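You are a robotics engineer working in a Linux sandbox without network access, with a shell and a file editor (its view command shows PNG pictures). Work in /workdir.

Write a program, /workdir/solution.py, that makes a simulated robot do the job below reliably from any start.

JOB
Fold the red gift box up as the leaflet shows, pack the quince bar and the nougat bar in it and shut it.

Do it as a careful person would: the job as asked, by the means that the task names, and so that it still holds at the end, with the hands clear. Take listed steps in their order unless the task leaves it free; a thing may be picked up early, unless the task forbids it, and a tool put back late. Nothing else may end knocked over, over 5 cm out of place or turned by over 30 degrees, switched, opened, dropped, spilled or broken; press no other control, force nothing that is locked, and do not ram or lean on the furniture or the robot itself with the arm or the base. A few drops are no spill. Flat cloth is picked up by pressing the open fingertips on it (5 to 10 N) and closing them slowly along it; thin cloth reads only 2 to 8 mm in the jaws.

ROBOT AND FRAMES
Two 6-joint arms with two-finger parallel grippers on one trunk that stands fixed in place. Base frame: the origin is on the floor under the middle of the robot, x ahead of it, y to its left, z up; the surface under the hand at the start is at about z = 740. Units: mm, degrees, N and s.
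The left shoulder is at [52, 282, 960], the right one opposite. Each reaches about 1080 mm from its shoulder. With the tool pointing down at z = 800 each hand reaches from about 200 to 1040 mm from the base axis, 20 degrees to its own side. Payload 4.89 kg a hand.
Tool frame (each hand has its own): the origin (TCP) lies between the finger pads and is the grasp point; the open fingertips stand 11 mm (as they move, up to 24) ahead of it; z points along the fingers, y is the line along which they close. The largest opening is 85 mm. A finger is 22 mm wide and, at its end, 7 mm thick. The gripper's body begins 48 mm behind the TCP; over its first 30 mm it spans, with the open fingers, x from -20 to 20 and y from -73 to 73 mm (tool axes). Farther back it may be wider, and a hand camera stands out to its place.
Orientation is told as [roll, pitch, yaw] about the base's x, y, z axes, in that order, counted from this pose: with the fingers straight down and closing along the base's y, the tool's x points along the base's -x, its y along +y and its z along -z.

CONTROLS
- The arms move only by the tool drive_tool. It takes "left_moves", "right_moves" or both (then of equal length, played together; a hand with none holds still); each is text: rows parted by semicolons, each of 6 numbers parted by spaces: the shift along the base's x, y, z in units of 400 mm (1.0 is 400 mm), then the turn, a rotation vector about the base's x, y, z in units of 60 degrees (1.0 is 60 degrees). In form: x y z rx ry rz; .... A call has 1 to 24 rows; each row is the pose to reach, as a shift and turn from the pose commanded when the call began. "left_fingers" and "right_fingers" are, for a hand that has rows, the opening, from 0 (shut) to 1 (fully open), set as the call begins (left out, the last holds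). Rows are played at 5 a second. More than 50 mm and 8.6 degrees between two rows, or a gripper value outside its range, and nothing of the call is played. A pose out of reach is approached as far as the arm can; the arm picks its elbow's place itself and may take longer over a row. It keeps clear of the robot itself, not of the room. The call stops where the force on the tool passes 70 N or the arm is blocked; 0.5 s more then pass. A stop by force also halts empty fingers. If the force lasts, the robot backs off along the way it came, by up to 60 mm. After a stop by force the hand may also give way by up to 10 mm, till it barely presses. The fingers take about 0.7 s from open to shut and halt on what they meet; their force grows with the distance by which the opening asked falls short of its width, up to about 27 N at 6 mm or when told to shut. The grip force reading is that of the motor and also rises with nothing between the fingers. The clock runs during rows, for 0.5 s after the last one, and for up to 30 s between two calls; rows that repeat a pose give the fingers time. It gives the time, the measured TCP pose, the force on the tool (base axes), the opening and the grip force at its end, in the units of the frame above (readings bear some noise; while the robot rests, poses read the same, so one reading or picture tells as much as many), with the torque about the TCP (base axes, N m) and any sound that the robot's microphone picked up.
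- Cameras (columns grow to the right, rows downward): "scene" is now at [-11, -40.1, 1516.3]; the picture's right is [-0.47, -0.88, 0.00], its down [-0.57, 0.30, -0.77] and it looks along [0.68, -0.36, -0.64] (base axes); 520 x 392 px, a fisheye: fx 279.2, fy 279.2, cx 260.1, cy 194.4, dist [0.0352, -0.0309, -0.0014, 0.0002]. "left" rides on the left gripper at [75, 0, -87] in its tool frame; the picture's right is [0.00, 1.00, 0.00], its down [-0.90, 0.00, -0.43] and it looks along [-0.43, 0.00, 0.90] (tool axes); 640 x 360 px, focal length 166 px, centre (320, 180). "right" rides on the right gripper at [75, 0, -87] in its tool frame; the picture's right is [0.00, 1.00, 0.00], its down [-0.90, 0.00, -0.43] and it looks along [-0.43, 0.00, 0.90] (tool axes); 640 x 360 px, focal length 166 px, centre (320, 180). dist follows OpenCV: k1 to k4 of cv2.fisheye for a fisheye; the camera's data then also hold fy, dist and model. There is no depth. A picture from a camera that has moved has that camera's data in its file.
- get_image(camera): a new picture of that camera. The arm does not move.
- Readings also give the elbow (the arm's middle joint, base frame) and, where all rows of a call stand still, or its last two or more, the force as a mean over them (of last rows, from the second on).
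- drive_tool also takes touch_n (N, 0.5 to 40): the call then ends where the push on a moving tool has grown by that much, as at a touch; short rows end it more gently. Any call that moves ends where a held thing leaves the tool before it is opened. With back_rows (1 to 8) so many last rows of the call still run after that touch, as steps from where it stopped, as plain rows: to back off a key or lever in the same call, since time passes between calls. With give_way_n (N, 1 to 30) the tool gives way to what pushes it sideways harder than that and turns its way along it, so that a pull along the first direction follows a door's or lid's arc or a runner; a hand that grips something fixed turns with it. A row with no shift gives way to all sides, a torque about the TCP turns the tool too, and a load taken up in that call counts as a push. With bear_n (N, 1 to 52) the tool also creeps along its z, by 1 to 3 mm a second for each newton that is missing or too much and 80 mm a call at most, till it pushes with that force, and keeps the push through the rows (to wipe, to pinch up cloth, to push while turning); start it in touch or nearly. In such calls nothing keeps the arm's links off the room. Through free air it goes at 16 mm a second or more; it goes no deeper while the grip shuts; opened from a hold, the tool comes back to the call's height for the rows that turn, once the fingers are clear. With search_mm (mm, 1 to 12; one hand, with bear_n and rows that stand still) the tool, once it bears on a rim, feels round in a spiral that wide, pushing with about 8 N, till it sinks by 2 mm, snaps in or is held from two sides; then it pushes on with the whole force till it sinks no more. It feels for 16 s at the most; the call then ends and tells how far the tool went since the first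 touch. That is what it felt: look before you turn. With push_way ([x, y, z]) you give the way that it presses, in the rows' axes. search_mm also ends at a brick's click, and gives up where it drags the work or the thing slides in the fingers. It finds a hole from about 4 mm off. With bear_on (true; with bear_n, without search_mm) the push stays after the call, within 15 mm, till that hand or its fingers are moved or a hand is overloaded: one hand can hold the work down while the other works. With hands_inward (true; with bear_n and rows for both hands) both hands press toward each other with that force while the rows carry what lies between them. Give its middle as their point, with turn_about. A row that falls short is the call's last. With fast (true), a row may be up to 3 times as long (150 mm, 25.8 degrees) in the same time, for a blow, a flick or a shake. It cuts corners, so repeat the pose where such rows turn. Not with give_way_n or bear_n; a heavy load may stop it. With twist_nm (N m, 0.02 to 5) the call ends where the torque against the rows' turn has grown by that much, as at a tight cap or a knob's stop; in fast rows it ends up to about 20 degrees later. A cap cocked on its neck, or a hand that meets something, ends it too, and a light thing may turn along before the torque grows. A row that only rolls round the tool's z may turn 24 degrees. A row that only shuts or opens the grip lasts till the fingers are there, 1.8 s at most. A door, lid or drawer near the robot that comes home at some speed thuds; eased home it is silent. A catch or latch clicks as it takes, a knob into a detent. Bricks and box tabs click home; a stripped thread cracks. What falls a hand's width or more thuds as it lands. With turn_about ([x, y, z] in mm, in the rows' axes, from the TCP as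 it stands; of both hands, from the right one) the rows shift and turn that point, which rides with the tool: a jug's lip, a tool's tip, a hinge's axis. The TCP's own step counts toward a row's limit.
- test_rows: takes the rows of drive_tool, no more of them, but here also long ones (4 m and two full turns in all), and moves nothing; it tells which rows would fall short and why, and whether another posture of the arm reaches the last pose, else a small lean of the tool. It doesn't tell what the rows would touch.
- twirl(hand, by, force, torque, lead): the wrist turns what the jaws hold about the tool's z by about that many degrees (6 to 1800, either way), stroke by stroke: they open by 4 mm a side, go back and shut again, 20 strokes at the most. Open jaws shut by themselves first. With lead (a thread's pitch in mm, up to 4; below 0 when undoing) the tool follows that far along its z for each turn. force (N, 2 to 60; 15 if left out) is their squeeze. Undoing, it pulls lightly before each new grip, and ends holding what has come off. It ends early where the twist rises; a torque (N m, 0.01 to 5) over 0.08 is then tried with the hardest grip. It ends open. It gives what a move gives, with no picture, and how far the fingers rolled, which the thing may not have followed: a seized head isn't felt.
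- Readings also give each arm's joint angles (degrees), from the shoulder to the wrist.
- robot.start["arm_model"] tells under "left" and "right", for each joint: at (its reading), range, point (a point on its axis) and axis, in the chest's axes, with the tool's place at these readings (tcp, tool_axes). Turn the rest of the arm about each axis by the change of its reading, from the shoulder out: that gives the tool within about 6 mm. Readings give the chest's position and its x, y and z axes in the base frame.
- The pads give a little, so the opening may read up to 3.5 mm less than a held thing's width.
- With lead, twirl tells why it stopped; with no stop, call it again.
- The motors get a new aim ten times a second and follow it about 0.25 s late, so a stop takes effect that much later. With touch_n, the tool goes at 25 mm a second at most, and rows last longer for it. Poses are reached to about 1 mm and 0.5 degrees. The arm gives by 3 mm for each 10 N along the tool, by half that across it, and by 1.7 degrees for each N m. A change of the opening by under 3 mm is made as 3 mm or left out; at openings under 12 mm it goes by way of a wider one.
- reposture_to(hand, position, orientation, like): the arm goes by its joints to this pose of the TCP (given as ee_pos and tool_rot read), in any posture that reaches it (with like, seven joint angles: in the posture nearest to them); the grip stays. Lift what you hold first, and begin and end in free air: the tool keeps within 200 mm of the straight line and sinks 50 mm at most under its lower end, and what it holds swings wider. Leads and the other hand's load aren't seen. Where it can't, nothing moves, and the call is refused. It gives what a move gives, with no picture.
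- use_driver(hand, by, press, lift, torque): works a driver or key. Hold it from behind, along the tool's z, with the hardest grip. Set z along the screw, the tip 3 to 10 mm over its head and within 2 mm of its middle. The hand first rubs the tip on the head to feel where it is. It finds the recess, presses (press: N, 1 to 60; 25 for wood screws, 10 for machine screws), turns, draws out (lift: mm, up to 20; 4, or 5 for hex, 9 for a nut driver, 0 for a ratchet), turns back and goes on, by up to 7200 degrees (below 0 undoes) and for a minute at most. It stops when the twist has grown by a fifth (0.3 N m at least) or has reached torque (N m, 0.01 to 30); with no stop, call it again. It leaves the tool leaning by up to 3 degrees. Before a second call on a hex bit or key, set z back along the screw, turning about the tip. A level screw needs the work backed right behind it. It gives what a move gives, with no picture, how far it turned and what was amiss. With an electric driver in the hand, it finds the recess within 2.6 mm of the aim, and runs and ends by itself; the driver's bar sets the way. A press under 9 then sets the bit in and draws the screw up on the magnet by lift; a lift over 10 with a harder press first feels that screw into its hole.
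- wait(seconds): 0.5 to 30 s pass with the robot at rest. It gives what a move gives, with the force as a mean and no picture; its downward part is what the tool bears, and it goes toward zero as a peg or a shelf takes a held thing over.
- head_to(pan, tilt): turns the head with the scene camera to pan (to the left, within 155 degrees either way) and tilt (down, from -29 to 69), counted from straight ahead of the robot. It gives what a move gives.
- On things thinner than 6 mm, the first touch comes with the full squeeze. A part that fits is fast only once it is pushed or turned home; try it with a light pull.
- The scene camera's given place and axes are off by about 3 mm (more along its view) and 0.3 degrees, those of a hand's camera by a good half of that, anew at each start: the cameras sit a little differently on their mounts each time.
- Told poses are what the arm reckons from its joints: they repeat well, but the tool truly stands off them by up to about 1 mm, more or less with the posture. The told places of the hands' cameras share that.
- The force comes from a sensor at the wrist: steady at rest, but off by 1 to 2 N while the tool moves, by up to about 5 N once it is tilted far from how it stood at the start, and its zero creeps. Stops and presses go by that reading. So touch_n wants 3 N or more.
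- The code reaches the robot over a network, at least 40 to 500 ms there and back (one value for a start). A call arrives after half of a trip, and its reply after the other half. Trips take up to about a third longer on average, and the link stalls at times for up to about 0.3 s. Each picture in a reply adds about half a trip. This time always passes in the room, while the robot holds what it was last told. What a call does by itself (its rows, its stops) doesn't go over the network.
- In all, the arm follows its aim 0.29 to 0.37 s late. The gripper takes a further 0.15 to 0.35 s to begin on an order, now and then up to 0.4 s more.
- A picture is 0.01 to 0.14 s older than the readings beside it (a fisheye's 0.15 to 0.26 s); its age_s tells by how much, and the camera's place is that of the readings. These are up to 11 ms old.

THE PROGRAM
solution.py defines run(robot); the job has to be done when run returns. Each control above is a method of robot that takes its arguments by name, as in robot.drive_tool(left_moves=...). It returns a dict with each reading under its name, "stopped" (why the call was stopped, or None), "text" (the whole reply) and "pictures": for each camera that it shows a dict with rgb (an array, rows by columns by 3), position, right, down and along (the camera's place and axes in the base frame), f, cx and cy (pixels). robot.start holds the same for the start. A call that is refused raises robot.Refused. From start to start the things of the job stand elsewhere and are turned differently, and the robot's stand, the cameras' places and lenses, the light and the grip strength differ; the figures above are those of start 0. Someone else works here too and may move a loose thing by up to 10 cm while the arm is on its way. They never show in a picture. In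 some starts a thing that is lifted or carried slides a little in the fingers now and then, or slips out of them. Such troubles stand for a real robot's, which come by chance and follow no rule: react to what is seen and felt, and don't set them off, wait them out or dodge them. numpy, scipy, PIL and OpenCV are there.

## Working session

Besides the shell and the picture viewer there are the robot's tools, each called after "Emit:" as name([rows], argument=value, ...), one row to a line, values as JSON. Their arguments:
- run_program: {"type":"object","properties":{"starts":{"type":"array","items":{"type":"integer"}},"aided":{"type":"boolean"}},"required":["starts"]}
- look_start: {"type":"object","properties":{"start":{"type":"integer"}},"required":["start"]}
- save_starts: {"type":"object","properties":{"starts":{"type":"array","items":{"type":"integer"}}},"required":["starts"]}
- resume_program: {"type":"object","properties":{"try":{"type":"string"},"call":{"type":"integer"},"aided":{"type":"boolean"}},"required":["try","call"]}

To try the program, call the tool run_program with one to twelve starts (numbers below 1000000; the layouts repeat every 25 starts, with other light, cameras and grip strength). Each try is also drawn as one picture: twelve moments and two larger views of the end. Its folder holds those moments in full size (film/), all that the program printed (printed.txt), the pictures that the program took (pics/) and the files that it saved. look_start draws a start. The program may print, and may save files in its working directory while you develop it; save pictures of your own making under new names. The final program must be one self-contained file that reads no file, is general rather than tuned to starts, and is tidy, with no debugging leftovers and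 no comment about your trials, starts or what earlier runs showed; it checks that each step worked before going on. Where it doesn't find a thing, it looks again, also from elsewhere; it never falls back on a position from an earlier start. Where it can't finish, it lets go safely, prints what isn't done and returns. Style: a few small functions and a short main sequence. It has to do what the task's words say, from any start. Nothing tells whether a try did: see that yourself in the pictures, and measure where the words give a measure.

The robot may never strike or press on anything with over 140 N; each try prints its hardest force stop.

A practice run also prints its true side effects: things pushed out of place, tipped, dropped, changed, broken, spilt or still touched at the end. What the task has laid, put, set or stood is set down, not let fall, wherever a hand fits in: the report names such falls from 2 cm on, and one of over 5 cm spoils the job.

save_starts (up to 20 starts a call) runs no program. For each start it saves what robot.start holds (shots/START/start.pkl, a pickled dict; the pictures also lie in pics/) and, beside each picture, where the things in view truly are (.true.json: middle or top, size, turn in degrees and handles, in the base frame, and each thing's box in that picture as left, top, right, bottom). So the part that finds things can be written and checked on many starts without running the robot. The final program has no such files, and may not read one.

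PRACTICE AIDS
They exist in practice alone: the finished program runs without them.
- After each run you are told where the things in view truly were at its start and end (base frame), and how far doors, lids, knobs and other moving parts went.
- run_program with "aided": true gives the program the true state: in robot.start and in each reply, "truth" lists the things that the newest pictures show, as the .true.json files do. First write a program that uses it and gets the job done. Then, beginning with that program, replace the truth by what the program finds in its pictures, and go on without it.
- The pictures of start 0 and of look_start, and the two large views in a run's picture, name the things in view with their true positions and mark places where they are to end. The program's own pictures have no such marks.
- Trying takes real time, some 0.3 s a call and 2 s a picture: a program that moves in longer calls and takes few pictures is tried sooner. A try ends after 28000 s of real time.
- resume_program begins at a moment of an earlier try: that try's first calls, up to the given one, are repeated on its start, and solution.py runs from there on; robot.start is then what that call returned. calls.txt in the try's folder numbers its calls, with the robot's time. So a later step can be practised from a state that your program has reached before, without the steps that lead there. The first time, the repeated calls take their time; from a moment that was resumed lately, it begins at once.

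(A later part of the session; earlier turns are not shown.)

Emit:
run_program(starts=[104,109,105,108,111,117,110,114,120,122], aided=true)

```text
start 104: the program ran to its end; ended at 874 s after 402 calls; force stops 0; side effects: none; picture: runs/054_start104/film.png
truly, at the start (base frame, mm): red gift box middle [801.0, 239.0, 741.0], turned -172.0 degrees; quince bar middle [627.0, -59.0, 757.0], turned 77.0 degrees; red gift box inside top [801.0, 235.0, 742.0], turned -172.0 degrees; nougat bar middle [547.0, -36.0, 756.0], turned 70.0 degrees; sweets board middle [587.0, -48.0, 744.0], turned 74.0 degrees; red gift box right front ear middle [677.0, 307.0, 741.0], turned to -0.0 degrees (shut 90.0, open 0.0); red gift box right lid wing middle [719.0, 54.0, 741.0], turned to 0.0 degrees (shut 90.0, open 0.0); red gift box front wall middle [789.0, 324.0, 741.0], turned to 0.0 degrees (shut 90.0, open 0.0); red gift box right outer wall middle [681.0, 223.0, 741.0], turned to -0.0 degrees (shut 90.0, open 0.0); red gift box right wall top middle [649.0, 218.0, 741.0], turned to 0.0 degrees (shut 90.0, open 0.0); red gift box right inner wall middle [617.0, 214.0, 741.0], turned to 0.0 degrees (shut 90.0, open 0.0); red gift box right back ear middle [700.0, 140.0, 741.0], turned to 0.0 degrees (shut 90.0, open 0.0); red gift box tuck flap middle [834.0, -12.0, 741.0], turned to -0.0 degrees (shut 90.0, open 0.0); red gift box left front ear middle [902.0, 337.0, 741.0], turned to -0.0 degrees (shut 90.0, open 0.0); red gift box lid middle [823.0, 69.0, 741.0], turned to -0.0 degrees (shut 90.0, open 0.0); red gift box back wall middle [812.0, 153.0, 741.0], turned to -0.0 degrees (shut 90.0, open 0.0)
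truly, at the end (base frame, mm): red gift box left wall top middle [668.0, 293.0, 801.0], turned to 89.5 degrees (shut 90.0, open 0.0); red gift box right wall top middle [763.0, 143.0, 801.0], turned to 88.9 degrees (shut 90.0, open 0.0); red gift box left lid wing middle [671.0, 287.0, 776.0], turned to 90.9 degrees (shut 90.0, open 0.0); red gift box right lid wing middle [759.0, 148.0, 776.0], turned to 91.4 degrees (shut 90.0, open 0.0); red gift box left outer wall middle [667.0, 295.0, 771.0], turned to 89.6 degrees (shut 90.0, open 0.0); red gift box left inner wall middle [669.0, 291.0, 772.0], turned to 90.2 degrees (shut 90.0, open 0.0); red gift box right outer wall middle [764.0, 141.0, 771.0], turned to 89.6 degrees (shut 90.0, open 0.0); red gift box right inner wall middle [761.0, 145.0, 772.0], turned to 90.4 degrees (shut 90.0, open 0.0); red gift box lid middle [715.0, 218.0, 799.0], turned to 90.9 degrees (shut 90.0, open 0.0); red gift box front wall middle [668.0, 188.0, 771.0], turned to 89.2 degrees (shut 90.0, open 0.0); sweets board middle [587.0, -48.0, 744.0], turned 74.0 degrees; gift box leaflet middle [1035.0, -153.0, 873.0], turned -148.0 degrees
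truly, parts that move: red gift box right front ear turns from 90 (shut) to 0 (open) degrees: -0 at the start, -7.8 to 165.5 on the way, 89.5 at the end; red gift box right lid wing turns from 90 (shut) to 0 (open) degrees: 0 at the start, 0 to 172 on the way, 91.4 at the end; red gift box front wall turns from 90 (shut) to 0 (open) degrees: 0 at the start, -13.3 to 144.6 on the way, 89.2 at the end; red gift box right outer wall turns from 90 (shut) to 0 (open) degrees: -0 at the start, -0.3 to 90.4 on the way, 89.6 at the end; red gift box right wall top turns from 90 (shut) to 0 (open) degrees: 0 at the start, 0 to 103.7 on the way, 88.9 at the end; red gift box right inner wall turns from 90 (shut) to 0 (open) degrees: 0 at the start, 0 to 103.1 on the way, 90.4 at the end; red gift box right back ear turns from 90 (shut) to 0 (open) degrees: 0 at the start, -30.6 to 163.5 on the way, 89.5 at the end; red gift box tuck flap turns from 90 (shut) to 0 (open) degrees: -0 at the start, -0 to 117 on the way, 88.6 at the end
The box is folded, packed and shut.

start 109: the program did not end by itself; ended at 19 s after 6 calls; force stops 0; side effects: none; picture: runs/054_start109/film.png
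truly, at the start (base frame, mm): red gift box middle [820.0, 145.0, 741.0], turned -12.0 degrees; quince bar middle [545.0, -23.0, 757.0], turned 114.0 degrees; red gift box inside top [821.0, 149.0, 742.0], turned -12.0 degrees; nougat bar middle [467.0, -53.0, 756.0], turned 107.0 degrees; red gift box left lid wing middle [754.0, 336.0, 741.0], turned to 0.0 degrees (shut 90.0, open 0.0); red gift box left back ear middle [727.0, 252.0, 741.0], turned to 0.0 degrees (shut 90.0, open 0.0); red gift box left inner wall middle [639.0, 184.0, 741.0], turned to 0.0 degrees (shut 90.0, open 0.0); red gift box left wall top middle [670.0, 177.0, 741.0], turned to 0.0 degrees (shut 90.0, open 0.0); sweets board middle [506.0, -38.0, 744.0], turned 111.0 degrees; red gift box left outer wall middle [702.0, 171.0, 741.0], turned to -0.0 degrees (shut 90.0, open 0.0); red gift box lid middle [856.0, 313.0, 741.0], turned to 0.0 degrees (shut 90.0, open 0.0); red gift box back wall middle [838.0, 230.0, 741.0], turned to -0.0 degrees (shut 90.0, open 0.0); red gift box left front ear middle [692.0, 86.0, 741.0], turned to -0.0 degrees (shut 90.0, open 0.0); red gift box tuck flap middle [873.0, 393.0, 741.0], turned to -0.0 degrees (shut 90.0, open 0.0); red gift box front wall middle [802.0, 62.0, 741.0], turned to 0.0 degrees (shut 90.0, open 0.0); red gift box right front ear middle [913.0, 39.0, 741.0], turned to -0.0 degrees (shut 90.0, open 0.0)
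truly, at the end (base frame, mm): red gift box middle [820.0, 145.0, 741.0], turned -12.0 degrees; quince bar middle [545.0, -23.0, 757.0], turned 114.0 degrees; red gift box inside top [821.0, 149.0, 742.0], turned -12.0 degrees; nougat bar middle [467.0, -53.0, 756.0], turned 107.0 degrees; red gift box left lid wing middle [754.0, 336.0, 741.0], turned to 0.0 degrees (shut 90.0, open 0.0); red gift box left front ear middle [692.0, 86.0, 741.0], turned to -0.0 degrees (shut 90.0, open 0.0); red gift box left back ear middle [727.0, 252.0, 741.0], turned to 0.0 degrees (shut 90.0, open 0.0); red gift box left outer wall middle [702.0, 171.0, 741.0], turned to -0.0 degrees (shut 90.0, open 0.0); red gift box front wall middle [802.0, 62.0, 741.0], turned to 0.0 degrees (shut 90.0, open 0.0); red gift box left wall top middle [670.0, 177.0, 741.0], turned to 0.0 degrees (shut 90.0, open 0.0); red gift box lid middle [856.0, 313.0, 741.0], turned to 0.0 degrees (shut 90.0, open 0.0); red gift box left inner wall middle [639.0, 184.0, 741.0], turned to 0.0 degrees (shut 90.0, open 0.0); red gift box back wall middle [838.0, 230.0, 741.0], turned to -0.0 degrees (shut 90.0, open 0.0); red gift box tuck flap middle [873.0, 393.0, 741.0], turned to -0.0 degrees (shut 90.0, open 0.0); red gift box right lid wing middle [959.0, 292.0, 741.0], turned to 0.0 degrees (shut 90.0, open 0.0); red gift box right front ear middle [913.0, 39.0, 741.0], turned to -0.0 degrees (shut 90.0, open 0.0)
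truly, parts that move: red gift box left lid wing turns from 90 (shut) to 0 (open) degrees: 0 at the start, 0 to 0 on the way, 0 at the end; red gift box left back ear turns from 90 (shut) to 0 (open) degrees: 0 at the start, 0 to 0 on the way, 0 at the end; red gift box left inner wall turns from 90 (shut) to 0 (open) degrees: 0 at the start, 0 to 0 on the way, 0 at the end; red gift box left wall top turns from 90 (shut) to 0 (open) degrees: 0 at the start, 0 to 0 on the way, 0 at the end; red gift box left outer wall turns from 90 (shut) to 0 (open) degrees: -0 at the start, -0 to -0 on the way, -0 at the end; red gift box lid turns from 90 (shut) to 0 (open) degrees: 0 at the start, 0 to 0 on the way, 0 at the end; red gift box back wall turns from 90 (shut) to 0 (open) degrees: -0 at the start, -0 to -0 on the way, -0 at the end; red gift box left front ear turns from 90 (shut) to 0 (open) degrees: -0 at the start, -0 to -0 on the way, -0 at the end

start 105: the program crashed; ended at 17 s after 5 calls; force stops 0; side effects: none; picture: runs/054_start105/film.png
truly, at the start (base frame, mm): red gift box middle [775.0, 216.0, 741.0], turned -46.0 degrees; quince bar middle [749.0, -221.0, 757.0], turned -17.0 degrees; red gift box inside top [778.0, 219.0, 742.0], turned -46.0 degrees; nougat bar middle [778.0, -142.0, 756.0], turned -24.0 degrees; red gift box left front ear middle [636.0, 239.0, 741.0], turned to -0.0 degrees (shut 90.0, open 0.0); red gift box left inner wall middle [647.0, 349.0, 741.0], turned to 0.0 degrees (shut 90.0, open 0.0); red gift box left wall top middle [669.0, 327.0, 741.0], turned to 0.0 degrees (shut 90.0, open 0.0); red gift box left outer wall middle [691.0, 303.0, 741.0], turned to -0.0 degrees (shut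 90.0, open 0.0); red gift box front wall middle [714.0, 157.0, 741.0], turned to 0.0 degrees (shut 90.0, open 0.0); red gift box left back ear middle [757.0, 356.0, 741.0], turned to 0.0 degrees (shut 90.0, open 0.0); sweets board middle [763.0, -181.0, 744.0], turned -20.0 degrees; red gift box back wall middle [837.0, 276.0, 741.0], turned to -0.0 degrees (shut 90.0, open 0.0); red gift box right front ear middle [793.0, 76.0, 741.0], turned to -0.0 degrees (shut 90.0, open 0.0); red gift box left lid wing middle [826.0, 412.0, 741.0], turned to 0.0 degrees (shut 90.0, open 0.0)
truly, at the end (base frame, mm): red gift box middle [775.0, 216.0, 741.0], turned -46.0 degrees; quince bar middle [749.0, -221.0, 757.0], turned -17.0 degrees; red gift box inside top [778.0, 219.0, 742.0], turned -46.0 degrees; nougat bar middle [778.0, -142.0, 756.0], turned -24.0 degrees; red gift box left inner wall middle [647.0, 349.0, 741.0], turned to 0.0 degrees (shut 90.0, open 0.0); red gift box left wall top middle [669.0, 327.0, 741.0], turned to 0.0 degrees (shut 90.0, open 0.0)
truly, parts that move: red gift box left front ear turns from 90 (shut) to 0 (open) degrees: -0 at the start, -0 to -0 on the way, -0 at the end; red gift box left inner wall turns from 90 (shut) to 0 (open) degrees: 0 at the start, 0 to 0 on the way, 0 at the end; red gift box left wall top turns from 90 (shut) to 0 (open) degrees: 0 at the start, 0 to 0 on the way, 0 at the end; red gift box left outer wall turns from 90 (shut) to 0 (open) degrees: -0 at the start, -0 to -0 on the way, -0 at the end; red gift box front wall turns from 90 (shut) to 0 (open) degrees: 0 at the start, 0 to 0 on the way, 0 at the end; red gift box left back ear turns from 90 (shut) to 0 (open) degrees: 0 at the start,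 0 to 0 on the way, 0 at the end; red gift box back wall turns from 90 (shut) to 0 (open) degrees: -0 at the start, -0 to -0 on the way, -0 at the end; red gift box right front ear turns from 90 (shut) to 0 (open) degrees: -0 at the start, -0 to -0 on the way, -0 at the end
Traceback (most recent call last):
  File "solution.py", line 1404, in run
    def run(robot): _run(Counting(robot))
                    ~~~~^^^^^^^^^^^^^^^^^
  File "solution.py", line 1318, in run
    if not carry_out(job, *step):
           ~~~~~~~~~^^^^^^^^^^^^
  File "solution.py", line 1394, in carry_out
    ok=_co(job,name,logged,*a)
  File "solution.py", line 1307, in carry_out
    step(job, *arguments)
    ~~~~^^^^^^^^^^^^^^^^^
  File "solution.py", line 1392, in logged
    try: step(job,*a)
         ~~~~^^^^^^^^
  File "solution.py", line 1066, in survey
    job.bars, job.room = dict(zip(BARS, places)), Room(picture, job.place, edge, places)
                                                  ~~~~^^^^^^^^^^^^^^^^^^^^^^^^^^^^^^^^^^
  File "solution.py", line 427, in __init__
    self.maps = {'low': self.distances(self.hull(np.argwhere(things & board))), 'tall': self.distances(things & ~board),
                                       ~~~~~~~~~^^^^^^^^^^^^^^^^^^^^^^^^^^^^^
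  File "solution.py", line 433, in hull
    return cv2.fillConvexPoly(np.zeros(self.SHAPE, np.uint8), corners, 1) > 0
           ~~~~~~~~~~~~~~~~~~^^^^^^^^^^^^^^^^^^^^^^^^^^^^^^^^^^^^^^^^^^^^
cv2.error: OpenCV(4.12.0) /io/opencv/modules/imgproc/src/drawing.cpp:2404: error: (-215:Assertion failed) points.checkVector(2, CV_32S) >= 0 in function 'fillConvexPoly'

start 108: the program ran to its end; ended at 164 s after 68 calls; force stops 0; side effects: none; picture: runs/054_start108/film.png
truly, at the start (base frame, mm): red gift box middle [692.0, 79.0, 741.0], turned -53.0 degrees; quince bar middle [536.0, -91.0, 757.0], turned 37.0 degrees; red gift box inside top [696.0, 82.0, 742.0], turned -53.0 degrees; nougat bar middle [489.0, -21.0, 756.0], turned 30.0 degrees; red gift box left back ear middle [693.0, 220.0, 741.0], turned to 0.0 degrees (shut 90.0, open 0.0); red gift box left inner wall middle [582.0, 228.0, 741.0], turned to -0.0 degrees (shut 90.0, open 0.0); red gift box left lid wing middle [768.0, 266.0, 741.0], turned to 0.0 degrees (shut 90.0, open 0.0); red gift box left wall top middle [601.0, 202.0, 741.0], turned to -0.0 degrees (shut 90.0, open 0.0); red gift box left outer wall middle [620.0, 176.0, 741.0], turned to -0.0 degrees (shut 90.0, open 0.0); red gift box lid middle [830.0, 181.0, 741.0], turned to 0.0 degrees (shut 90.0, open 0.0); sweets board middle [512.0, -56.0, 744.0], turned 34.0 degrees; red gift box back wall middle [762.0, 131.0, 741.0], turned to -0.0 degrees (shut 90.0, open 0.0); red gift box left front ear middle [557.0, 120.0, 741.0], turned to -0.0 degrees (shut 90.0, open 0.0); red gift box tuck flap middle [895.0, 230.0, 741.0], turned to -0.0 degrees (shut 90.0, open 0.0); red gift box right front ear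 middle [692.0, -62.0, 741.0], turned to -0.0 degrees (shut 90.0, open 0.0); red gift box front wall middle [624.0, 28.0, 741.0], turned to 0.0 degrees (shut 90.0, open 0.0)
truly, at the end (base frame, mm): red gift box middle [731.0, 137.0, 741.0], turned -68.0 degrees; quince bar middle [536.0, -91.0, 757.0], turned 37.0 degrees; red gift box inside top [735.0, 139.0, 742.0], turned -68.0 degrees; nougat bar middle [489.0, -21.0, 756.0], turned 30.0 degrees; red gift box left back ear middle [766.0, 274.0, 741.0], turned to 0.0 degrees (shut 90.0, open 0.0); red gift box right front ear middle [696.0, 1.0, 741.0], turned to -0.0 degrees (shut 90.0, open 0.0); red gift box left lid wing middle [850.0, 300.0, 741.0], turned to -0.0 degrees (shut 90.0, open 0.0); red gift box right wall top middle [790.0, -4.0, 741.0], turned to 0.1 degrees (shut 90.0, open 0.0); red gift box right inner wall middle [802.0, -34.0, 741.0], turned to -0.0 degrees (shut 90.0, open 0.0); red gift box right outer wall middle [777.0, 26.0, 741.0], turned to -0.0 degrees (shut 90.0, open 0.0); red gift box left outer wall middle [685.0, 249.0, 741.0], turned to 0.0 degrees (shut 90.0, open 0.0); red gift box back wall middle [811.0, 170.0, 741.0], turned to -0.0 degrees (shut 90.0, open 0.0); red gift box left wall top middle [673.0, 279.0, 741.0], turned to -0.0 degrees (shut 90.0, open 0.0); red gift box lid middle [889.0, 203.0, 741.0], turned to 0.0 degrees (shut 90.0, open 0.0); red gift box left inner wall middle [660.0, 308.0, 741.0], turned to -0.0 degrees (shut 90.0, open 0.0); red gift box front wall middle [652.0, 105.0, 741.0], turned to 0.0 degrees (shut 90.0, open 0.0)
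truly, parts that move: red gift box left back ear turns from 90 (shut) to 0 (open) degrees: 0 at the start, 0 to 0 on the way, 0 at the end; red gift box left inner wall turns from 90 (shut) to 0 (open) degrees: -0 at the start, -0 to -0 on the way, -0 at the end; red gift box left lid wing turns from 90 (shut) to 0 (open) degrees: 0 at the start, 0 to 0 on the way, -0 at the end; red gift box left wall top turns from 90 (shut) to 0 (open) degrees: -0 at the start, -0 to -0 on the way, -0 at the end; red gift box left outer wall turns from 90 (shut) to 0 (open) degrees: -0 at the start, -0 to -0 on the way, 0 at the end; red gift box lid turns from 90 (shut) to 0 (open) degrees: 0 at the start, 0 to 0 on the way, 0 at the end; red gift box back wall turns from 90 (shut) to 0 (open) degrees: -0 at the start, -0 to -0 on the way, -0 at the end; red gift box left front ear turns from 90 (shut) to 0 (open) degrees: -0 at the start, -0 to -0 on the way, 0 at the end
Trying to raise the back wall: stopped in row 5 (left hand): the force on the tool changed by as much as was asked; the commanded pose now lies on the row's line, as far along as the tool got.
Trying to raise the back wall: stopped in row 4 (left hand): the force on the tool changed by as much as was asked; the commanded pose now lies on the row's line, as far along as the tool got.
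Trying to raise the back wall: stopped in row 5 (left hand): the force on the tool changed by as much as was asked; the commanded pose now lies on the row's line, as far along as the tool got.
Trying to raise the back wall: stopped in row 5 (left hand): the force on the tool changed by as much as was asked; the commanded pose now lies on the row's line, as far along as the tool got.
Trying to raise the back wall: stopped in row 5 (left hand): the force on the tool changed by as much as was asked; the commanded pose now lies on the row's line, as far along as the tool got.
Not done: raise the back wall, crease the back wall, crease the front wall, fold the right ears in, fold the left ears in, lock the left side wall, lock the right side wall, place the box for packing, pack the quince bar, pack the nougat bar, fold the tuck flap, fold the left wing, fold the right wing, place the box for shutting, shut the lid

start 111: the program ran to its end; ended at 743 s after 362 calls; force stops 0; side effects: none; picture: runs/054_start111/film.png
truly, at the start (base frame, mm): red gift box middle [703.0, 223.0, 741.0], turned -128.0 degrees; quince bar middle [506.0, -113.0, 757.0], turned 9.0 degrees; red gift box inside top [706.0, 220.0, 742.0], turned -128.0 degrees; nougat bar middle [497.0, -29.0, 756.0], turned 2.0 degrees; sweets board middle [502.0, -71.0, 744.0], turned 6.0 degrees; red gift box front wall middle [636.0, 276.0, 741.0], turned to 0.0 degrees (shut 90.0, open 0.0); red gift box right front ear middle [567.0, 186.0, 741.0], turned to -0.0 degrees (shut 90.0, open 0.0); red gift box left front ear middle [707.0, 364.0, 741.0], turned to -0.0 degrees (shut 90.0, open 0.0); red gift box right inner wall middle [588.0, 77.0, 741.0], turned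 to 0.0 degrees (shut 90.0, open 0.0); red gift box right outer wall middle [628.0, 128.0, 741.0], turned to -0.0 degrees (shut 90.0, open 0.0); red gift box left outer wall middle [778.0, 317.0, 741.0], turned to -0.0 degrees (shut 90.0, open 0.0); red gift box right wall top middle [608.0, 102.0, 741.0], turned to 0.0 degrees (shut 90.0, open 0.0); red gift box right back ear middle [699.0, 81.0, 741.0], turned to 0.0 degrees (shut 90.0, open 0.0); red gift box right lid wing middle [773.0, 33.0, 741.0], turned to 0.0 degrees (shut 90.0, open 0.0); red gift box left wall top middle [798.0, 343.0, 741.0], turned to 0.0 degrees (shut 90.0, open 0.0); red gift box back wall middle [771.0, 169.0, 741.0], turned to -0.0 degrees (shut 90.0, open 0.0)
truly, at the end (base frame, mm): red gift box right wall top middle [729.0, 111.0, 801.0], turned to 88.6 degrees (shut 90.0, open 0.0); red gift box left wall top middle [672.0, 279.0, 801.0], turned to 88.3 degrees (shut 90.0, open 0.0); red gift box right lid wing middle [726.0, 117.0, 776.0], turned to 92.4 degrees (shut 90.0, open 0.0); red gift box left lid wing middle [674.0, 272.0, 776.0], turned to 91.2 degrees (shut 90.0, open 0.0); red gift box right outer wall middle [730.0, 108.0, 771.0], turned to 89.6 degrees (shut 90.0, open 0.0); red gift box right inner wall middle [728.0, 113.0, 772.0], turned to 90.7 degrees (shut 90.0, open 0.0); red gift box left outer wall middle [672.0, 281.0, 771.0], turned to 89.6 degrees (shut 90.0, open 0.0); red gift box left inner wall middle [673.0, 276.0, 772.0], turned to 91.5 degrees (shut 90.0, open 0.0); red gift box lid middle [701.0, 195.0, 799.0], turned to 90.9 degrees (shut 90.0, open 0.0); red gift box front wall middle [647.0, 177.0, 771.0], turned to 89.2 degrees (shut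 90.0, open 0.0); sweets board middle [502.0, -71.0, 744.0], turned 6.0 degrees
truly, parts that move: red gift box front wall turns from 90 (shut) to 0 (open) degrees: 0 at the start, -11.5 to 143.4 on the way, 89.2 at the end; red gift box right front ear turns from 90 (shut) to 0 (open) degrees: -0 at the start, -6.4 to 165 on the way, 89.5 at the end; red gift box left front ear turns from 90 (shut) to 0 (open) degrees: -0 at the start, -6.4 to 164 on the way, 89.5 at the end; red gift box right inner wall turns from 90 (shut) to 0 (open) degrees: 0 at the start, 0 to 102.5 on the way, 90.7 at the end; red gift box right outer wall turns from 90 (shut) to 0 (open) degrees: -0 at the start, -0 to 90.4 on the way, 89.6 at the end; red gift box left outer wall turns from 90 (shut) to 0 (open) degrees: -0 at the start, -0 to 90.4 on the way, 89.6 at the end; red gift box right wall top turns from 90 (shut) to 0 (open) degrees: 0 at the start, 0 to 103.4 on the way, 88.6 at the end; red gift box right back ear turns from 90 (shut) to 0 (open) degrees: 0 at the start, -33.1 to 165.2 on the way, 89.5 at the end
The box is folded, packed and shut.

start 117: the program ran to its end; ended at 783 s after 385 calls; force stops 0; side effects: none; picture: runs/054_start117/film.png
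truly, at the start (base frame, mm): red gift box middle [747.0, 171.0, 741.0], turned -156.0 degrees; quince bar middle [420.0, -60.0, 757.0], turned -80.0 degrees; red gift box inside top [748.0, 168.0, 742.0], turned -156.0 degrees; nougat bar middle [503.0, -49.0, 756.0], turned -87.0 degrees; sweets board middle [462.0, -54.0, 744.0], turned -83.0 degrees; red gift box right front ear middle [609.0, 201.0, 741.0], turned to -0.0 degrees (shut 90.0, open 0.0); red gift box front wall middle [711.0, 249.0, 741.0], turned to -0.0 degrees (shut 90.0, open 0.0); red gift box right outer wall middle [637.0, 121.0, 741.0], turned to -0.0 degrees (shut 90.0, open 0.0); red gift box right wall top middle [607.0, 108.0, 741.0], turned to 0.0 degrees (shut 90.0, open 0.0); red gift box right inner wall middle [578.0, 95.0, 741.0], turned to 0.0 degrees (shut 90.0, open 0.0); red gift box right lid wing middle [722.0, -29.0, 741.0], turned to -0.0 degrees (shut 90.0, open 0.0); red gift box left front ear middle [815.0, 295.0, 741.0], turned to -0.0 degrees (shut 90.0, open 0.0); red gift box right back ear middle [678.0, 48.0, 741.0], turned to -0.0 degrees (shut 90.0, open 0.0); red gift box left outer wall middle [857.0, 221.0, 741.0], turned to -0.0 degrees (shut 90.0, open 0.0); red gift box back wall middle [782.0, 93.0, 741.0], turned to -0.0 degrees (shut 90.0, open 0.0); red gift box left wall top middle [886.0, 234.0, 741.0], turned to 0.0 degrees (shut 90.0, open 0.0)
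truly, at the end (base frame, mm): red gift box right wall top middle [663.0, 112.0, 801.0], turned to 89.3 degrees (shut 90.0, open 0.0); red gift box left wall top middle [615.0, 283.0, 801.0], turned to 96.2 degrees (shut 90.0, open 0.0); red gift box right lid wing middle [661.0, 118.0, 776.0], turned to 90.0 degrees (shut 90.0, open 0.0); red gift box left lid wing middle [617.0, 275.0, 776.0], turned to 94.6 degrees (shut 90.0, open 0.0); red gift box right outer wall middle [664.0, 110.0, 771.0], turned to 89.6 degrees (shut 90.0, open 0.0); red gift box right inner wall middle [662.0, 115.0, 772.0], turned to 90.8 degrees (shut 90.0, open 0.0); red gift box left outer wall middle [615.0, 285.0, 771.0], turned to 89.6 degrees (shut 90.0, open 0.0); red gift box left inner wall middle [616.0, 281.0, 771.0], turned to 83.5 degrees (shut 90.0, open 0.0); red gift box lid middle [639.0, 198.0, 799.0], turned to 91.0 degrees (shut 90.0, open 0.0); red gift box front wall middle [585.0, 183.0, 771.0], turned to 89.2 degrees (shut 90.0, open 0.0); sweets board middle [462.0, -54.0, 744.0], turned -83.0 degrees
truly, parts that move: red gift box right front ear turns from 90 (shut) to 0 (open) degrees: -0 at the start, -7.6 to 165.7 on the way, 89.5 at the end; red gift box front wall turns from 90 (shut) to 0 (open) degrees: -0 at the start, -13.5 to 144.5 on the way, 89.2 at the end; red gift box right outer wall turns from 90 (shut) to 0 (open) degrees: -0 at the start, -0 to 90.4 on the way, 89.6 at the end; red gift box right wall top turns from 90 (shut) to 0 (open) degrees: 0 at the start, 0 to 103.8 on the way, 89.3 at the end; red gift box right inner wall turns from 90 (shut) to 0 (open) degrees: 0 at the start, 0 to 103.5 on the way, 90.8 at the end; red gift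 box right lid wing turns from 90 (shut) to 0 (open) degrees: -0 at the start, -0 to 172 on the way, 90 at the end; red gift box left front ear turns from 90 (shut) to 0 (open) degrees: -0 at the start, -7.6 to 164.2 on the way, 89.5 at the end; red gift box right back ear turns from 90 (shut) to 0 (open) degrees: -0 at the start, -21.4 to 160.5 on the way, 89.5 at the end
Trying to raise the back wall: stopped in row 18 (right hand): the force on the tool changed by as much as was asked; the commanded pose now lies on the row's line, as far along as the tool got.
Trying to raise the back wall: stopped in row 20 (right hand): the force on the tool changed by as much as was asked; the commanded pose now lies on the row's line, as far along as the tool got.
The box is folded, packed and shut.

start 110: the program ran to its end; ended at 186 s after 80 calls; force stops 0; side effects: none; picture: runs/054_start110/film.png
truly, at the start (base frame, mm): red gift box middle [775.0, -39.0, 741.0], turned -139.0 degrees; quince bar middle [548.0, -236.0, 757.0], turned -137.0 degrees; red gift box inside top [777.0, -42.0, 742.0], turned -139.0 degrees; nougat bar middle [602.0, -301.0, 756.0], turned -144.0 degrees; sweets board middle [575.0, -268.0, 744.0], turned -140.0 degrees; red gift box right inner wall middle [635.0, -160.0, 741.0], turned to 0.0 degrees (shut 90.0, open 0.0); red gift box right wall top middle [659.0, -139.0, 741.0], turned to 0.0 degrees (shut 90.0, open 0.0); red gift box front wall middle [718.0, 26.0, 741.0], turned to 0.0 degrees (shut 90.0, open 0.0); red gift box right front ear middle [634.0, -49.0, 741.0], turned to -0.0 degrees (shut 90.0, open 0.0); red gift box right outer wall middle [683.0, -118.0, 741.0], turned to -0.0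 degrees (shut 90.0, open 0.0); red gift box left front ear middle [804.0, 99.0, 741.0], turned to -0.0 degrees (shut 90.0, open 0.0); red gift box right back ear middle [745.0, -177.0, 741.0], turned to 0.0 degrees (shut 90.0, open 0.0); red gift box right lid wing middle [809.0, -237.0, 741.0], turned to 0.0 degrees (shut 90.0, open 0.0); red gift box left outer wall middle [866.0, 41.0, 741.0], turned to -0.0 degrees (shut 90.0, open 0.0); red gift box left wall top middle [890.0, 62.0, 741.0], turned to 0.0 degrees (shut 90.0, open 0.0); red gift box left inner wall middle [914.0, 83.0, 741.0], turned to 0.0 degrees (shut 90.0, open 0.0)
truly, at the end (base frame, mm): red gift box middle [683.0, 86.0, 741.0], turned -135.0 degrees; quince bar middle [548.0, -236.0, 757.0], turned -137.0 degrees; red gift box inside top [685.0, 84.0, 742.0], turned -135.0 degrees; nougat bar middle [602.0, -301.0, 756.0], turned -144.0 degrees; red gift box right back ear middle [662.0, -53.0, 741.0], turned to 0.0 degrees (shut 90.0, open 0.0); red gift box left back ear middle [822.0, 107.0, 741.0], turned to -0.0 degrees (shut 90.0, open 0.0); red gift box left lid wing middle [879.0, 38.0, 741.0], turned to -0.0 degrees (shut 90.0, open 0.0); red gift box right lid wing middle [730.0, -110.0, 741.0], turned to 0.0 degrees (shut 90.0, open 0.0); red gift box back wall middle [743.0, 25.0, 741.0], turned to -0.0 degrees (shut 90.0, open 0.0); red gift box right outer wall middle [597.0, 1.0, 741.0], turned to 0.0 degrees (shut 90.0, open 0.0); red gift box left outer wall middle [768.0, 172.0, 741.0], turned to 0.0 degrees (shut 90.0, open 0.0); red gift box left wall top middle [791.0, 195.0, 741.0], turned to 0.0 degrees (shut 90.0, open 0.0); red gift box lid middle [803.0,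 -35.0, 741.0], turned to 0.0 degrees (shut 90.0, open 0.0); red gift box right wall top middle [574.0, -22.0, 741.0], turned to -0.0 degrees (shut 90.0, open 0.0); red gift box left inner wall middle [814.0, 217.0, 741.0], turned to 0.0 degrees (shut 90.0, open 0.0); red gift box right inner wall middle [551.0, -44.0, 741.0], turned to -0.0 degrees (shut 90.0, open 0.0)
truly, parts that move: red gift box right inner wall turns from 90 (shut) to 0 (open) degrees: 0 at the start, 0 to 0 on the way, -0 at the end; red gift box right wall top turns from 90 (shut) to 0 (open) degrees: 0 at the start, 0 to 0 on the way, -0 at the end; red gift box front wall turns from 90 (shut) to 0 (open) degrees: 0 at the start, 0 to 0 on the way, 0 at the end; red gift box right front ear turns from 90 (shut) to 0 (open) degrees: -0 at the start, -0 to -0 on the way, 0 at the end; red gift box right outer wall turns from 90 (shut) to 0 (open) degrees: -0 at the start, -0 to -0 on the way, 0 at the end; red gift box left front ear turns from 90 (shut) to 0 (open) degrees: -0 at the start, -0 to -0 on the way, 0 at the end; red gift box right back ear turns from 90 (shut) to 0 (open) degrees: 0 at the start, 0 to 0 on the way, 0 at the end; red gift box right lid wing turns from 90 (shut) to 0 (open) degrees: 0 at the start, 0 to 0 on the way, 0 at the end
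Trying to raise the back wall: stopped in row 5 (right hand): the force on the tool changed by as much as was asked; the commanded pose now lies on the row's line, as far along as the tool got.
Trying to raise the back wall: stopped in row 7 (right hand): the force on the tool changed by as much as was asked; the commanded pose now lies on the row's line, as far along as the tool got.
Trying to raise the back wall: stopped in row 4 (right hand): the force on the tool changed by as much as was asked; the commanded pose now lies on the row's line, as far along as the tool got.
Trying to raise the back wall: stopped in row 5 (right hand): the force on the tool changed by as much as was asked; the commanded pose now lies on the row's line, as far along as the tool got.
Trying to raise the back wall: stopped in row 6 (right hand): the force on the tool changed by as much as was asked; the commanded pose now lies on the row's line, as far along as the tool got.
Not done: raise the back wall, crease the back wall, crease the front wall, fold the right ears in, fold the left ears in, lock the left side wall, lock the right side wall, place the box for packing, pack the quince bar, pack the nougat bar, fold the tuck flap, fold the left wing, fold the right wing, place the box for shutting, shut the lid

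start 114: the program ran to its end; ended at 258 s after 93 calls; force stops 0; side effects: none; picture: runs/054_start114/film.png
truly, at the start (base frame, mm): red gift box middle [780.0, 149.0, 741.0], turned 63.0 degrees; quince bar middle [588.0, -153.0, 757.0], turned 147.0 degrees; red gift box inside top [776.0, 151.0, 742.0], turned 63.0 degrees; nougat bar middle [539.0, -221.0, 756.0], turned 140.0 degrees; red gift box right lid wing middle [673.0, 320.0, 741.0], turned to 0.0 degrees (shut 90.0, open 0.0); red gift box right back ear middle [755.0, 288.0, 741.0], turned to 0.0 degrees (shut 90.0, open 0.0); red gift box lid middle [627.0, 226.0, 741.0], turned to -0.0 degrees (shut 90.0, open 0.0); red gift box back wall middle [703.0, 188.0, 741.0], turned to -0.0 degrees (shut 90.0, open 0.0); red gift box right outer wall middle [834.0, 257.0, 741.0], turned to -0.0 degrees (shut 90.0, open 0.0); red gift box tuck flap middle [554.0, 262.0, 741.0], turned to -0.0 degrees (shut 90.0, open 0.0); red gift box right wall top middle [849.0, 286.0, 741.0], turned to 0.0 degrees (shut 90.0, open 0.0); red gift box right inner wall middle [863.0, 314.0, 741.0], turned to 0.0 degrees (shut 90.0, open 0.0); red gift box left lid wing middle [579.0, 132.0, 741.0], turned to 0.0 degrees (shut 90.0, open 0.0); red gift box left back ear middle [654.0, 86.0, 741.0], turned to 0.0 degrees (shut 90.0, open 0.0); sweets board middle [564.0, -187.0, 744.0], turned 144.0 degrees; red gift box right front ear middle [906.0, 212.0, 741.0], turned to -0.0 degrees (shut 90.0, open 0.0)
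truly, at the end (base frame, mm): red gift box middle [661.0, 231.0, 741.0], turned -157.0 degrees; quince bar middle [588.0, -153.0, 757.0], turned 147.0 degrees; red gift box inside top [662.0, 227.0, 742.0], turned -157.0 degrees; nougat bar middle [539.0, -221.0, 756.0], turned 140.0 degrees; red gift box left back ear middle [798.0, 197.0, 741.0], turned to -0.0 degrees (shut 90.0, open 0.0); red gift box left lid wing middle [824.0, 113.0, 741.0], turned to -0.0 degrees (shut 90.0, open 0.0); red gift box right back ear middle [589.0, 109.0, 741.0], turned to -0.0 degrees (shut 90.0, open 0.0); red gift box right lid wing middle [631.0, 31.0, 741.0], turned to -0.0 degrees (shut 90.0, open 0.0); red gift box left outer wall middle [772.0, 278.0, 741.0], turned to -0.0 degrees (shut 90.0, open 0.0); red gift box right outer wall middle [549.0, 184.0, 741.0], turned to -0.0 degrees (shut 90.0, open 0.0); red gift box back wall middle [694.0, 151.0, 741.0], turned to -0.0 degrees (shut 90.0, open 0.0); red gift box lid middle [727.0, 73.0, 741.0], turned to 0.0 degrees (shut 90.0, open 0.0); red gift box left wall top middle [802.0, 290.0, 741.0], turned to 0.0 degrees (shut 90.0, open 0.0); red gift box right wall top middle [519.0, 171.0, 741.0], turned to 0.3 degrees (shut 90.0, open 0.0); red gift box left inner wall middle [831.0, 303.0, 741.0], turned to -0.0 degrees (shut 90.0, open 0.0); red gift box right inner wall middle [490.0, 159.0, 741.0], turned to -0.0 degrees (shut 90.0, open 0.0)
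truly, parts that move: red gift box right lid wing turns from 90 (shut) to 0 (open) degrees: 0 at the start, -0.1 to 0 on the way, -0 at the end; red gift box right back ear turns from 90 (shut) to 0 (open) degrees: 0 at the start, 0 to 0 on the way, -0 at the end; red gift box lid turns from 90 (shut) to 0 (open) degrees: -0 at the start, -0 to 0.1 on the way, 0 at the end; red gift box back wall turns from 90 (shut) to 0 (open) degrees: -0 at the start, -0.1 to -0 on the way, -0 at the end; red gift box right outer wall turns from 90 (shut) to 0 (open) degrees: -0 at the start, -0 to -0 on the way, -0 at the end; red gift box tuck flap turns from 90 (shut) to 0 (open) degrees: -0 at the start, -0 to -0 on the way, 0 at the end; red gift box right wall top turns from 90 (shut) to 0 (open) degrees: 0 at the start, 0 to 0.3 on the way, 0.3 at the end; red gift box right inner wall turns from 90 (shut) to 0 (open) degrees: 0 at the start, 0 to 0 on the way, -0 at the end
Trying to raise the back wall: stopped in row 10 (right hand): the force on the tool changed by as much as was asked; the commanded pose now lies on the row's line, as far along as the tool got.
Trying to raise the back wall: stopped in row 10 (right hand): the force on the tool changed by as much as was asked; the commanded pose now lies on the row's line, as far along as the tool got.
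Trying to raise the back wall: stopped in row 3 (right hand): the force on the tool changed by as much as was asked; the commanded pose now lies on the row's line, as far along as the tool got.
Trying to raise the back wall: stopped in row 6 (right hand): the force on the tool changed by as much as was asked; the commanded pose now lies on the row's line, as far along as the tool got.
Trying to raise the back wall: stopped in row 4 (right hand): the force on the tool changed by as much as was asked; the commanded pose now lies on the row's line, as far along as the tool got.
Not done: raise the back wall, crease the back wall, crease the front wall, fold the right ears in, fold the left ears in, lock the left side wall, lock the right side wall, place the box for packing, pack the quince bar, pack the nougat bar, fold the tuck flap, fold the left wing, fold the right wing, place the box for shutting, shut the lid

start 120: the program ran to its end; ended at 777 s after 384 calls; force stops 0; side effects: none; picture: runs/054_start120/film.png
truly, at the start (base frame, mm): red gift box middle [724.0, 121.0, 741.0], turned -117.0 degrees; quince bar middle [501.0, -83.0, 757.0], turned 121.0 degrees; red gift box inside top [728.0, 120.0, 742.0], turned -117.0 degrees; nougat bar middle [427.0, -122.0, 756.0], turned 114.0 degrees; red gift box left front ear middle [700.0, 260.0, 741.0], turned to -0.0 degrees (shut 90.0, open 0.0); red gift box front wall middle [648.0, 160.0, 741.0], turned to 0.0 degrees (shut 90.0, open 0.0); red gift box right inner wall middle [641.0, -44.0, 741.0], turned to 0.0 degrees (shut 90.0, open 0.0); sweets board middle [464.0, -102.0, 744.0], turned 118.0 degrees; red gift box left outer wall middle [779.0, 229.0, 741.0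], turned to -0.0 degrees (shut 90.0, open 0.0); red gift box right wall top middle [655.0, -15.0, 741.0], turned to 0.0 degrees (shut 90.0, open 0.0); red gift box right front ear middle [598.0, 59.0, 741.0], turned to -0.0 degrees (shut 90.0, open 0.0); red gift box left wall top middle [794.0, 258.0, 741.0], turned to 0.0 degrees (shut 90.0, open 0.0); red gift box left inner wall middle [808.0, 286.0, 741.0], turned to 0.0 degrees (shut 90.0, open 0.0); red gift box right back ear middle [748.0, -18.0, 741.0], turned to 0.0 degrees (shut 90.0, open 0.0); red gift box right outer wall middle [670.0, 13.0, 741.0], turned to -0.0 degrees (shut 90.0, open 0.0); red gift box right lid wing middle [831.0, -50.0, 741.0], turned to 0.0 degrees (shut 90.0, open 0.0)
truly, at the end (base frame, mm): red gift box left wall top middle [656.0, 246.0, 801.0], turned to 91.5 degrees (shut 90.0, open 0.0); red gift box right wall top middle [702.0, 74.0, 801.0], turned to 89.4 degrees (shut 90.0, open 0.0); red gift box left lid wing middle [657.0, 239.0, 776.0], turned to 91.7 degrees (shut 90.0, open 0.0); red gift box right lid wing middle [700.0, 81.0, 776.0], turned to 90.7 degrees (shut 90.0, open 0.0); red gift box left outer wall middle [655.0, 248.0, 771.0], turned to 89.6 degrees (shut 90.0, open 0.0); red gift box left inner wall middle [657.0, 243.0, 771.0], turned to 88.4 degrees (shut 90.0, open 0.0); red gift box right outer wall middle [703.0, 72.0, 771.0], turned to 89.6 degrees (shut 90.0, open 0.0); red gift box right inner wall middle [701.0, 77.0, 772.0], turned to 89.9 degrees (shut 90.0, open 0.0); red gift box lid middle [679.0, 160.0, 799.0], turned to 90.9 degrees (shut 90.0, open 0.0); red gift box front wall middle [625.0, 146.0, 771.0], turned to 89.1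 degrees (shut 90.0, open 0.0); sweets board middle [464.0, -103.0, 744.0], turned 118.0 degrees
truly, parts that move: red gift box left front ear turns from 90 (shut) to 0 (open) degrees: -0 at the start, -6.4 to 164.6 on the way, 89.5 at the end; red gift box front wall turns from 90 (shut) to 0 (open) degrees: 0 at the start, -9.8 to 143.4 on the way, 89.1 at the end; red gift box right inner wall turns from 90 (shut) to 0 (open) degrees: 0 at the start, 0 to 103.7 on the way, 89.9 at the end; red gift box left outer wall turns from 90 (shut) to 0 (open) degrees: -0 at the start, -0 to 90.4 on the way, 89.6 at the end; red gift box right wall top turns from 90 (shut) to 0 (open) degrees: 0 at the start, 0 to 103.8 on the way, 89.4 at the end; red gift box right front ear turns from 90 (shut) to 0 (open) degrees: -0 at the start, -6.4 to 164.4 on the way, 89.5 at the end; red gift box left wall top turns from 90 (shut) to 0 (open) degrees: 0 at the start, 0 to 102.3 on the way, 91.5 at the end; red gift box left inner wall turns from 90 (shut) to 0 (open) degrees: 0 at the start, 0 to 108 on the way, 88.4 at the end
The box is folded, packed and shut.

start 122: the program ran to its end; ended at 690 s after 346 calls; force stops 0; side effects: none; picture: runs/054_start122/film.png
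truly, at the start (base frame, mm): red gift box middle [790.0, 65.0, 741.0], turned -139.0 degrees; quince bar middle [448.0, -116.0, 757.0], turned -90.0 degrees; red gift box inside top [793.0, 62.0, 742.0], turned -139.0 degrees; nougat bar middle [532.0, -120.0, 756.0], turned -97.0 degrees; red gift box right front ear middle [649.0, 54.0, 741.0], turned to -0.0 degrees (shut 90.0, open 0.0); red gift box front wall middle [734.0, 129.0, 741.0], turned to 0.0 degrees (shut 90.0, open 0.0); red gift box right outer wall middle [699.0, -15.0, 741.0], turned to -0.0 degrees (shut 90.0, open 0.0); red gift box right wall top middle [674.0, -36.0, 741.0], turned to 0.0 degrees (shut 90.0, open 0.0); red gift box right inner wall middle [650.0, -57.0, 741.0], turned to 0.0 degrees (shut 90.0, open 0.0); red gift box left front ear middle [820.0, 203.0, 741.0], turned to -0.0 degrees (shut 90.0, open 0.0); sweets board middle [490.0, -118.0, 744.0], turned -93.0 degrees; red gift box right lid wing middle [824.0, -134.0, 741.0], turned to 0.0 degrees (shut 90.0, open 0.0); red gift box right back ear middle [760.0, -73.0, 741.0], turned to 0.0 degrees (shut 90.0, open 0.0); red gift box left outer wall middle [881.0, 145.0, 741.0], turned to -0.0 degrees (shut 90.0, open 0.0); red gift box back wall middle [847.0, 0.0, 741.0], turned to -0.0 degrees (shut 90.0, open 0.0)
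truly, at the end (base frame, mm): red gift box right wall top middle [739.0, 23.0, 801.0], turned to 90.1 degrees (shut 90.0, open 0.0); red gift box left wall top middle [663.0, 183.0, 801.0], turned to 89.6 degrees (shut 90.0, open 0.0); red gift box right lid wing middle [736.0, 29.0, 776.0], turned to 90.0 degrees (shut 90.0, open 0.0); red gift box left lid wing middle [665.0, 177.0, 776.0], turned to 90.9 degrees (shut 90.0, open 0.0); red gift box right outer wall middle [740.0, 21.0, 771.0], turned to 89.6 degrees (shut 90.0, open 0.0); red gift box left outer wall middle [662.0, 186.0, 771.0], turned to 89.6 degrees (shut 90.0, open 0.0); red gift box right inner wall middle [738.0, 25.0, 772.0], turned to 90.0 degrees (shut 90.0, open 0.0); red gift box left inner wall middle [664.0, 181.0, 772.0], turned to 90.3 degrees (shut 90.0, open 0.0); red gift box lid middle [701.0, 103.0, 799.0], turned to 91.0 degrees (shut 90.0, open 0.0); red gift box front wall middle [650.0, 79.0, 771.0], turned to 89.2 degrees (shut 90.0, open 0.0); sweets board middle [490.0, -118.0, 744.0], turned -93.0 degrees
truly, parts that move: red gift box right front ear turns from 90 (shut) to 0 (open) degrees: -0 at the start, -6.4 to 164.3 on the way, 89.5 at the end; red gift box front wall turns from 90 (shut) to 0 (open) degrees: 0 at the start, -11.2 to 143.6 on the way, 89.2 at the end; red gift box right outer wall turns from 90 (shut) to 0 (open) degrees: -0 at the start, -0 to 90.4 on the way, 89.6 at the end; red gift box right wall top turns from 90 (shut) to 0 (open) degrees: 0 at the start, 0 to 103.6 on the way, 90.1 at the end; red gift box right inner wall turns from 90 (shut) to 0 (open) degrees: 0 at the start, 0 to 102.6 on the way, 90 at the end; red gift box left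 front ear turns from 90 (shut) to 0 (open) degrees: -0 at the start, -6.4 to 164.5 on the way, 89.5 at the end; red gift box right lid wing turns from 90 (shut) to 0 (open) degrees: 0 at the start, 0 to 172 on the way, 90 at the end; red gift box right back ear turns from 90 (shut) to 0 (open) degrees: 0 at the start, -19.9 to 163.7 on the way, 89.5 at the end
The box is folded, packed and shut.
```

```bash
cd /workdir; for s in 108 110 114; do echo == $s; grep -v "^TROUBLE\|^#\|>>" runs/054_start$s/log.txt | cut -c1-130 | tr -s ' ' | head -16; done; echo == 109; cat runs/054_start109/log.txt; cat runs/054_start109/calls.txt; cat runs/054_start109/printed.txt; ls -la runs/054_start109
```

```text
== 108
 t18 at [694. 81. -53.] moved 4 q0.35 err [-0.8 2.9 -0.4] 
 plan_station [ 713. 275.9 -135. ]
 plan_stroke [ 711. 207. -106.] front wing
 t27 at [693. 80. -53.] moved 2 q0.24 err [ 0. 1.2 -0.1] 
 t48 at [705. 94. -57.] moved 22 q0.34 err [-1.2 2.4 0.1] 
 plan_station [ 715.2 278.2 -135. ]
 plan_stroke [ 718. 248. -125.] front wing
 t57 at [704. 93. -57.] moved 2 q0.24 err [-0.3 0.6 0. ] 
 t78 at [714. 105. -59.] moved 17 q0.34 err [-0.9 2. 0.2] 
 plan_station [ 715.3 278.4 -135. ]
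 plan_stroke [708. 180. -98.] front wing
 t86 at [713. 103. -59.] moved 2 q0.23 err [-0.1 0.3 -0.1] 
 t107 at [719. 116. -62.] moved 16 q0.35 err [-0.7 2.1 -0.5] 
 plan_station [ 712.9 275.6 -135. ]
 plan_stroke [ 719. 217. -112.] front wing
 t116 at [718. 114. -62.] moved 2 q0.23 err [-0. 0.3 -0.1] 
== 110
 t19 at [ 773. -40. -139.] moved 19 q0.33 err [ 1.9 -0.4 0.3] 
 plan_station [ 733.1 155.6 -135. ]
 plan_stroke [ 688. 57. -141.] wing front
 t27 at [ 774. -37. -139.] moved 3 q0.23 err [-0.7 -2.6 0.1] 
 t47 at [ 689. 48. -143.] moved 11 q0.33 err [ 1.5 -0.9 0.4] 
 plan_stroke [ 733. 156. -135.] wing wing
 t55 at [ 690. 50. -143.] moved 2 q0.23 err [-0.4 -1.9 0.1] 
 t75 at [ 686. 57. -141.] moved 10 q0.34 err [ 0.6 -0.7 -0.1] 
 plan_station [ 732.6 155.5 -134.9]
 plan_stroke [ 733. 156. -135.] wing wing
 t83 at [ 687. 59. -141.] moved 2 q0.23 err [-1. -1.8 0.1] 
 t104 at [ 686. 68. -139.] moved 12 q0.34 err [ 0.9 -1.2 -0. ] 
 plan_station [ 734.9 157.4 -134.9]
 plan_stroke [ 735. 157. -135.] wing wing
 t112 at [ 686. 71. -139.] moved 2 q0.23 err [-1. -2.7 -0.1] 
 t131 at [ 681. 78. -138.] moved 9 q0.33 err [ 0.5 -0.4 -0.1] 
== 114
 t20 at [779. 148. 63.] moved 4 q0.36 err [-1.2 -0. 0.1] 
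 plan_station [ 704.3 264.4 -134.9]
 plan_stroke [802. 167. 132.] wing front
 t31 at [780. 148. 63.] moved 0 q0.26 err [-1.2 -0.3 -0.4] 
 t57 at [799. 169. 131.] moved 5 q0.36 err [-1. 0.3 -0.2] 
 plan_stroke [636. 207. 184.] wing wing
 t66 at [799. 168. 131.] moved 2 q0.28 err [-1.7 1.7 -0.2] 
 t90 at [655. 214. 180.] moved 23 q0.34 err [-0.4 0.9 -0.5] 
 plan_stroke [ 704. 265. -135.] wing wing
 t101 at [655. 214. 180.] moved 1 q0.28 err [-0.4 0.5 -0.3] 
 t126 at [659. 220. 187.] moved 22 q0.35 err [ 0.3 0.1 -0.6] 
 plan_station [ 702.4 263.3 -134.9]
 plan_stroke [ 702. 263. -135.] wing wing
 t137 at [659. 220. 187.] moved 1 q0.27 err [ 0.2 0.1 -0.5] 
 t162 at [664. 225. 194.] moved 23 q0.35 err [ 0.1 0.3 -0.6] 
 plan_station [ 704.9 266. -134.9]
== 109
#0 find the things call 0
#1 raise the back wall call 3
  t18 at [820. 146. -12.] moved 11 q0.42 err [0.1 1.  0.1] 
   plan_station [ 733.9  297.1 -134.8]
1 2.8 s drive_tool
2 3.8 s head_to
3 3.9 s get_image
4 18.9 s drive_tool
5 18.9 s get_image
6 19.0 s get_image
total 1752
drwxr-xr-x  4 agent agent    4096 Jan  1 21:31 .
drwxr-xr-x 95 agent agent    4096 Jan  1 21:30 ..
-rw-r--r--  1 agent agent     111 Jan  1  1970 calls.txt
drwxr-xr-x  2 agent agent    4096 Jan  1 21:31 film
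-rw-r--r--  1 agent agent 1194659 Jan  1  1970 film.png
-rw-r--r--  1 agent agent     155 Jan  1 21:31 log.txt
-rw-r--r--  1 agent agent    1798 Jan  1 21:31 looks.pkl
drwxr-xr-x  2 agent agent    4096 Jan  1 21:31 pics
-rw-r--r--  1 agent agent       0 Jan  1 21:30 printed.txt
-rw-r--r--  1 agent agent   64519 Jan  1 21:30 solution.py
-rw-r--r--  1 agent agent  499770 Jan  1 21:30 state_0.pkl
```

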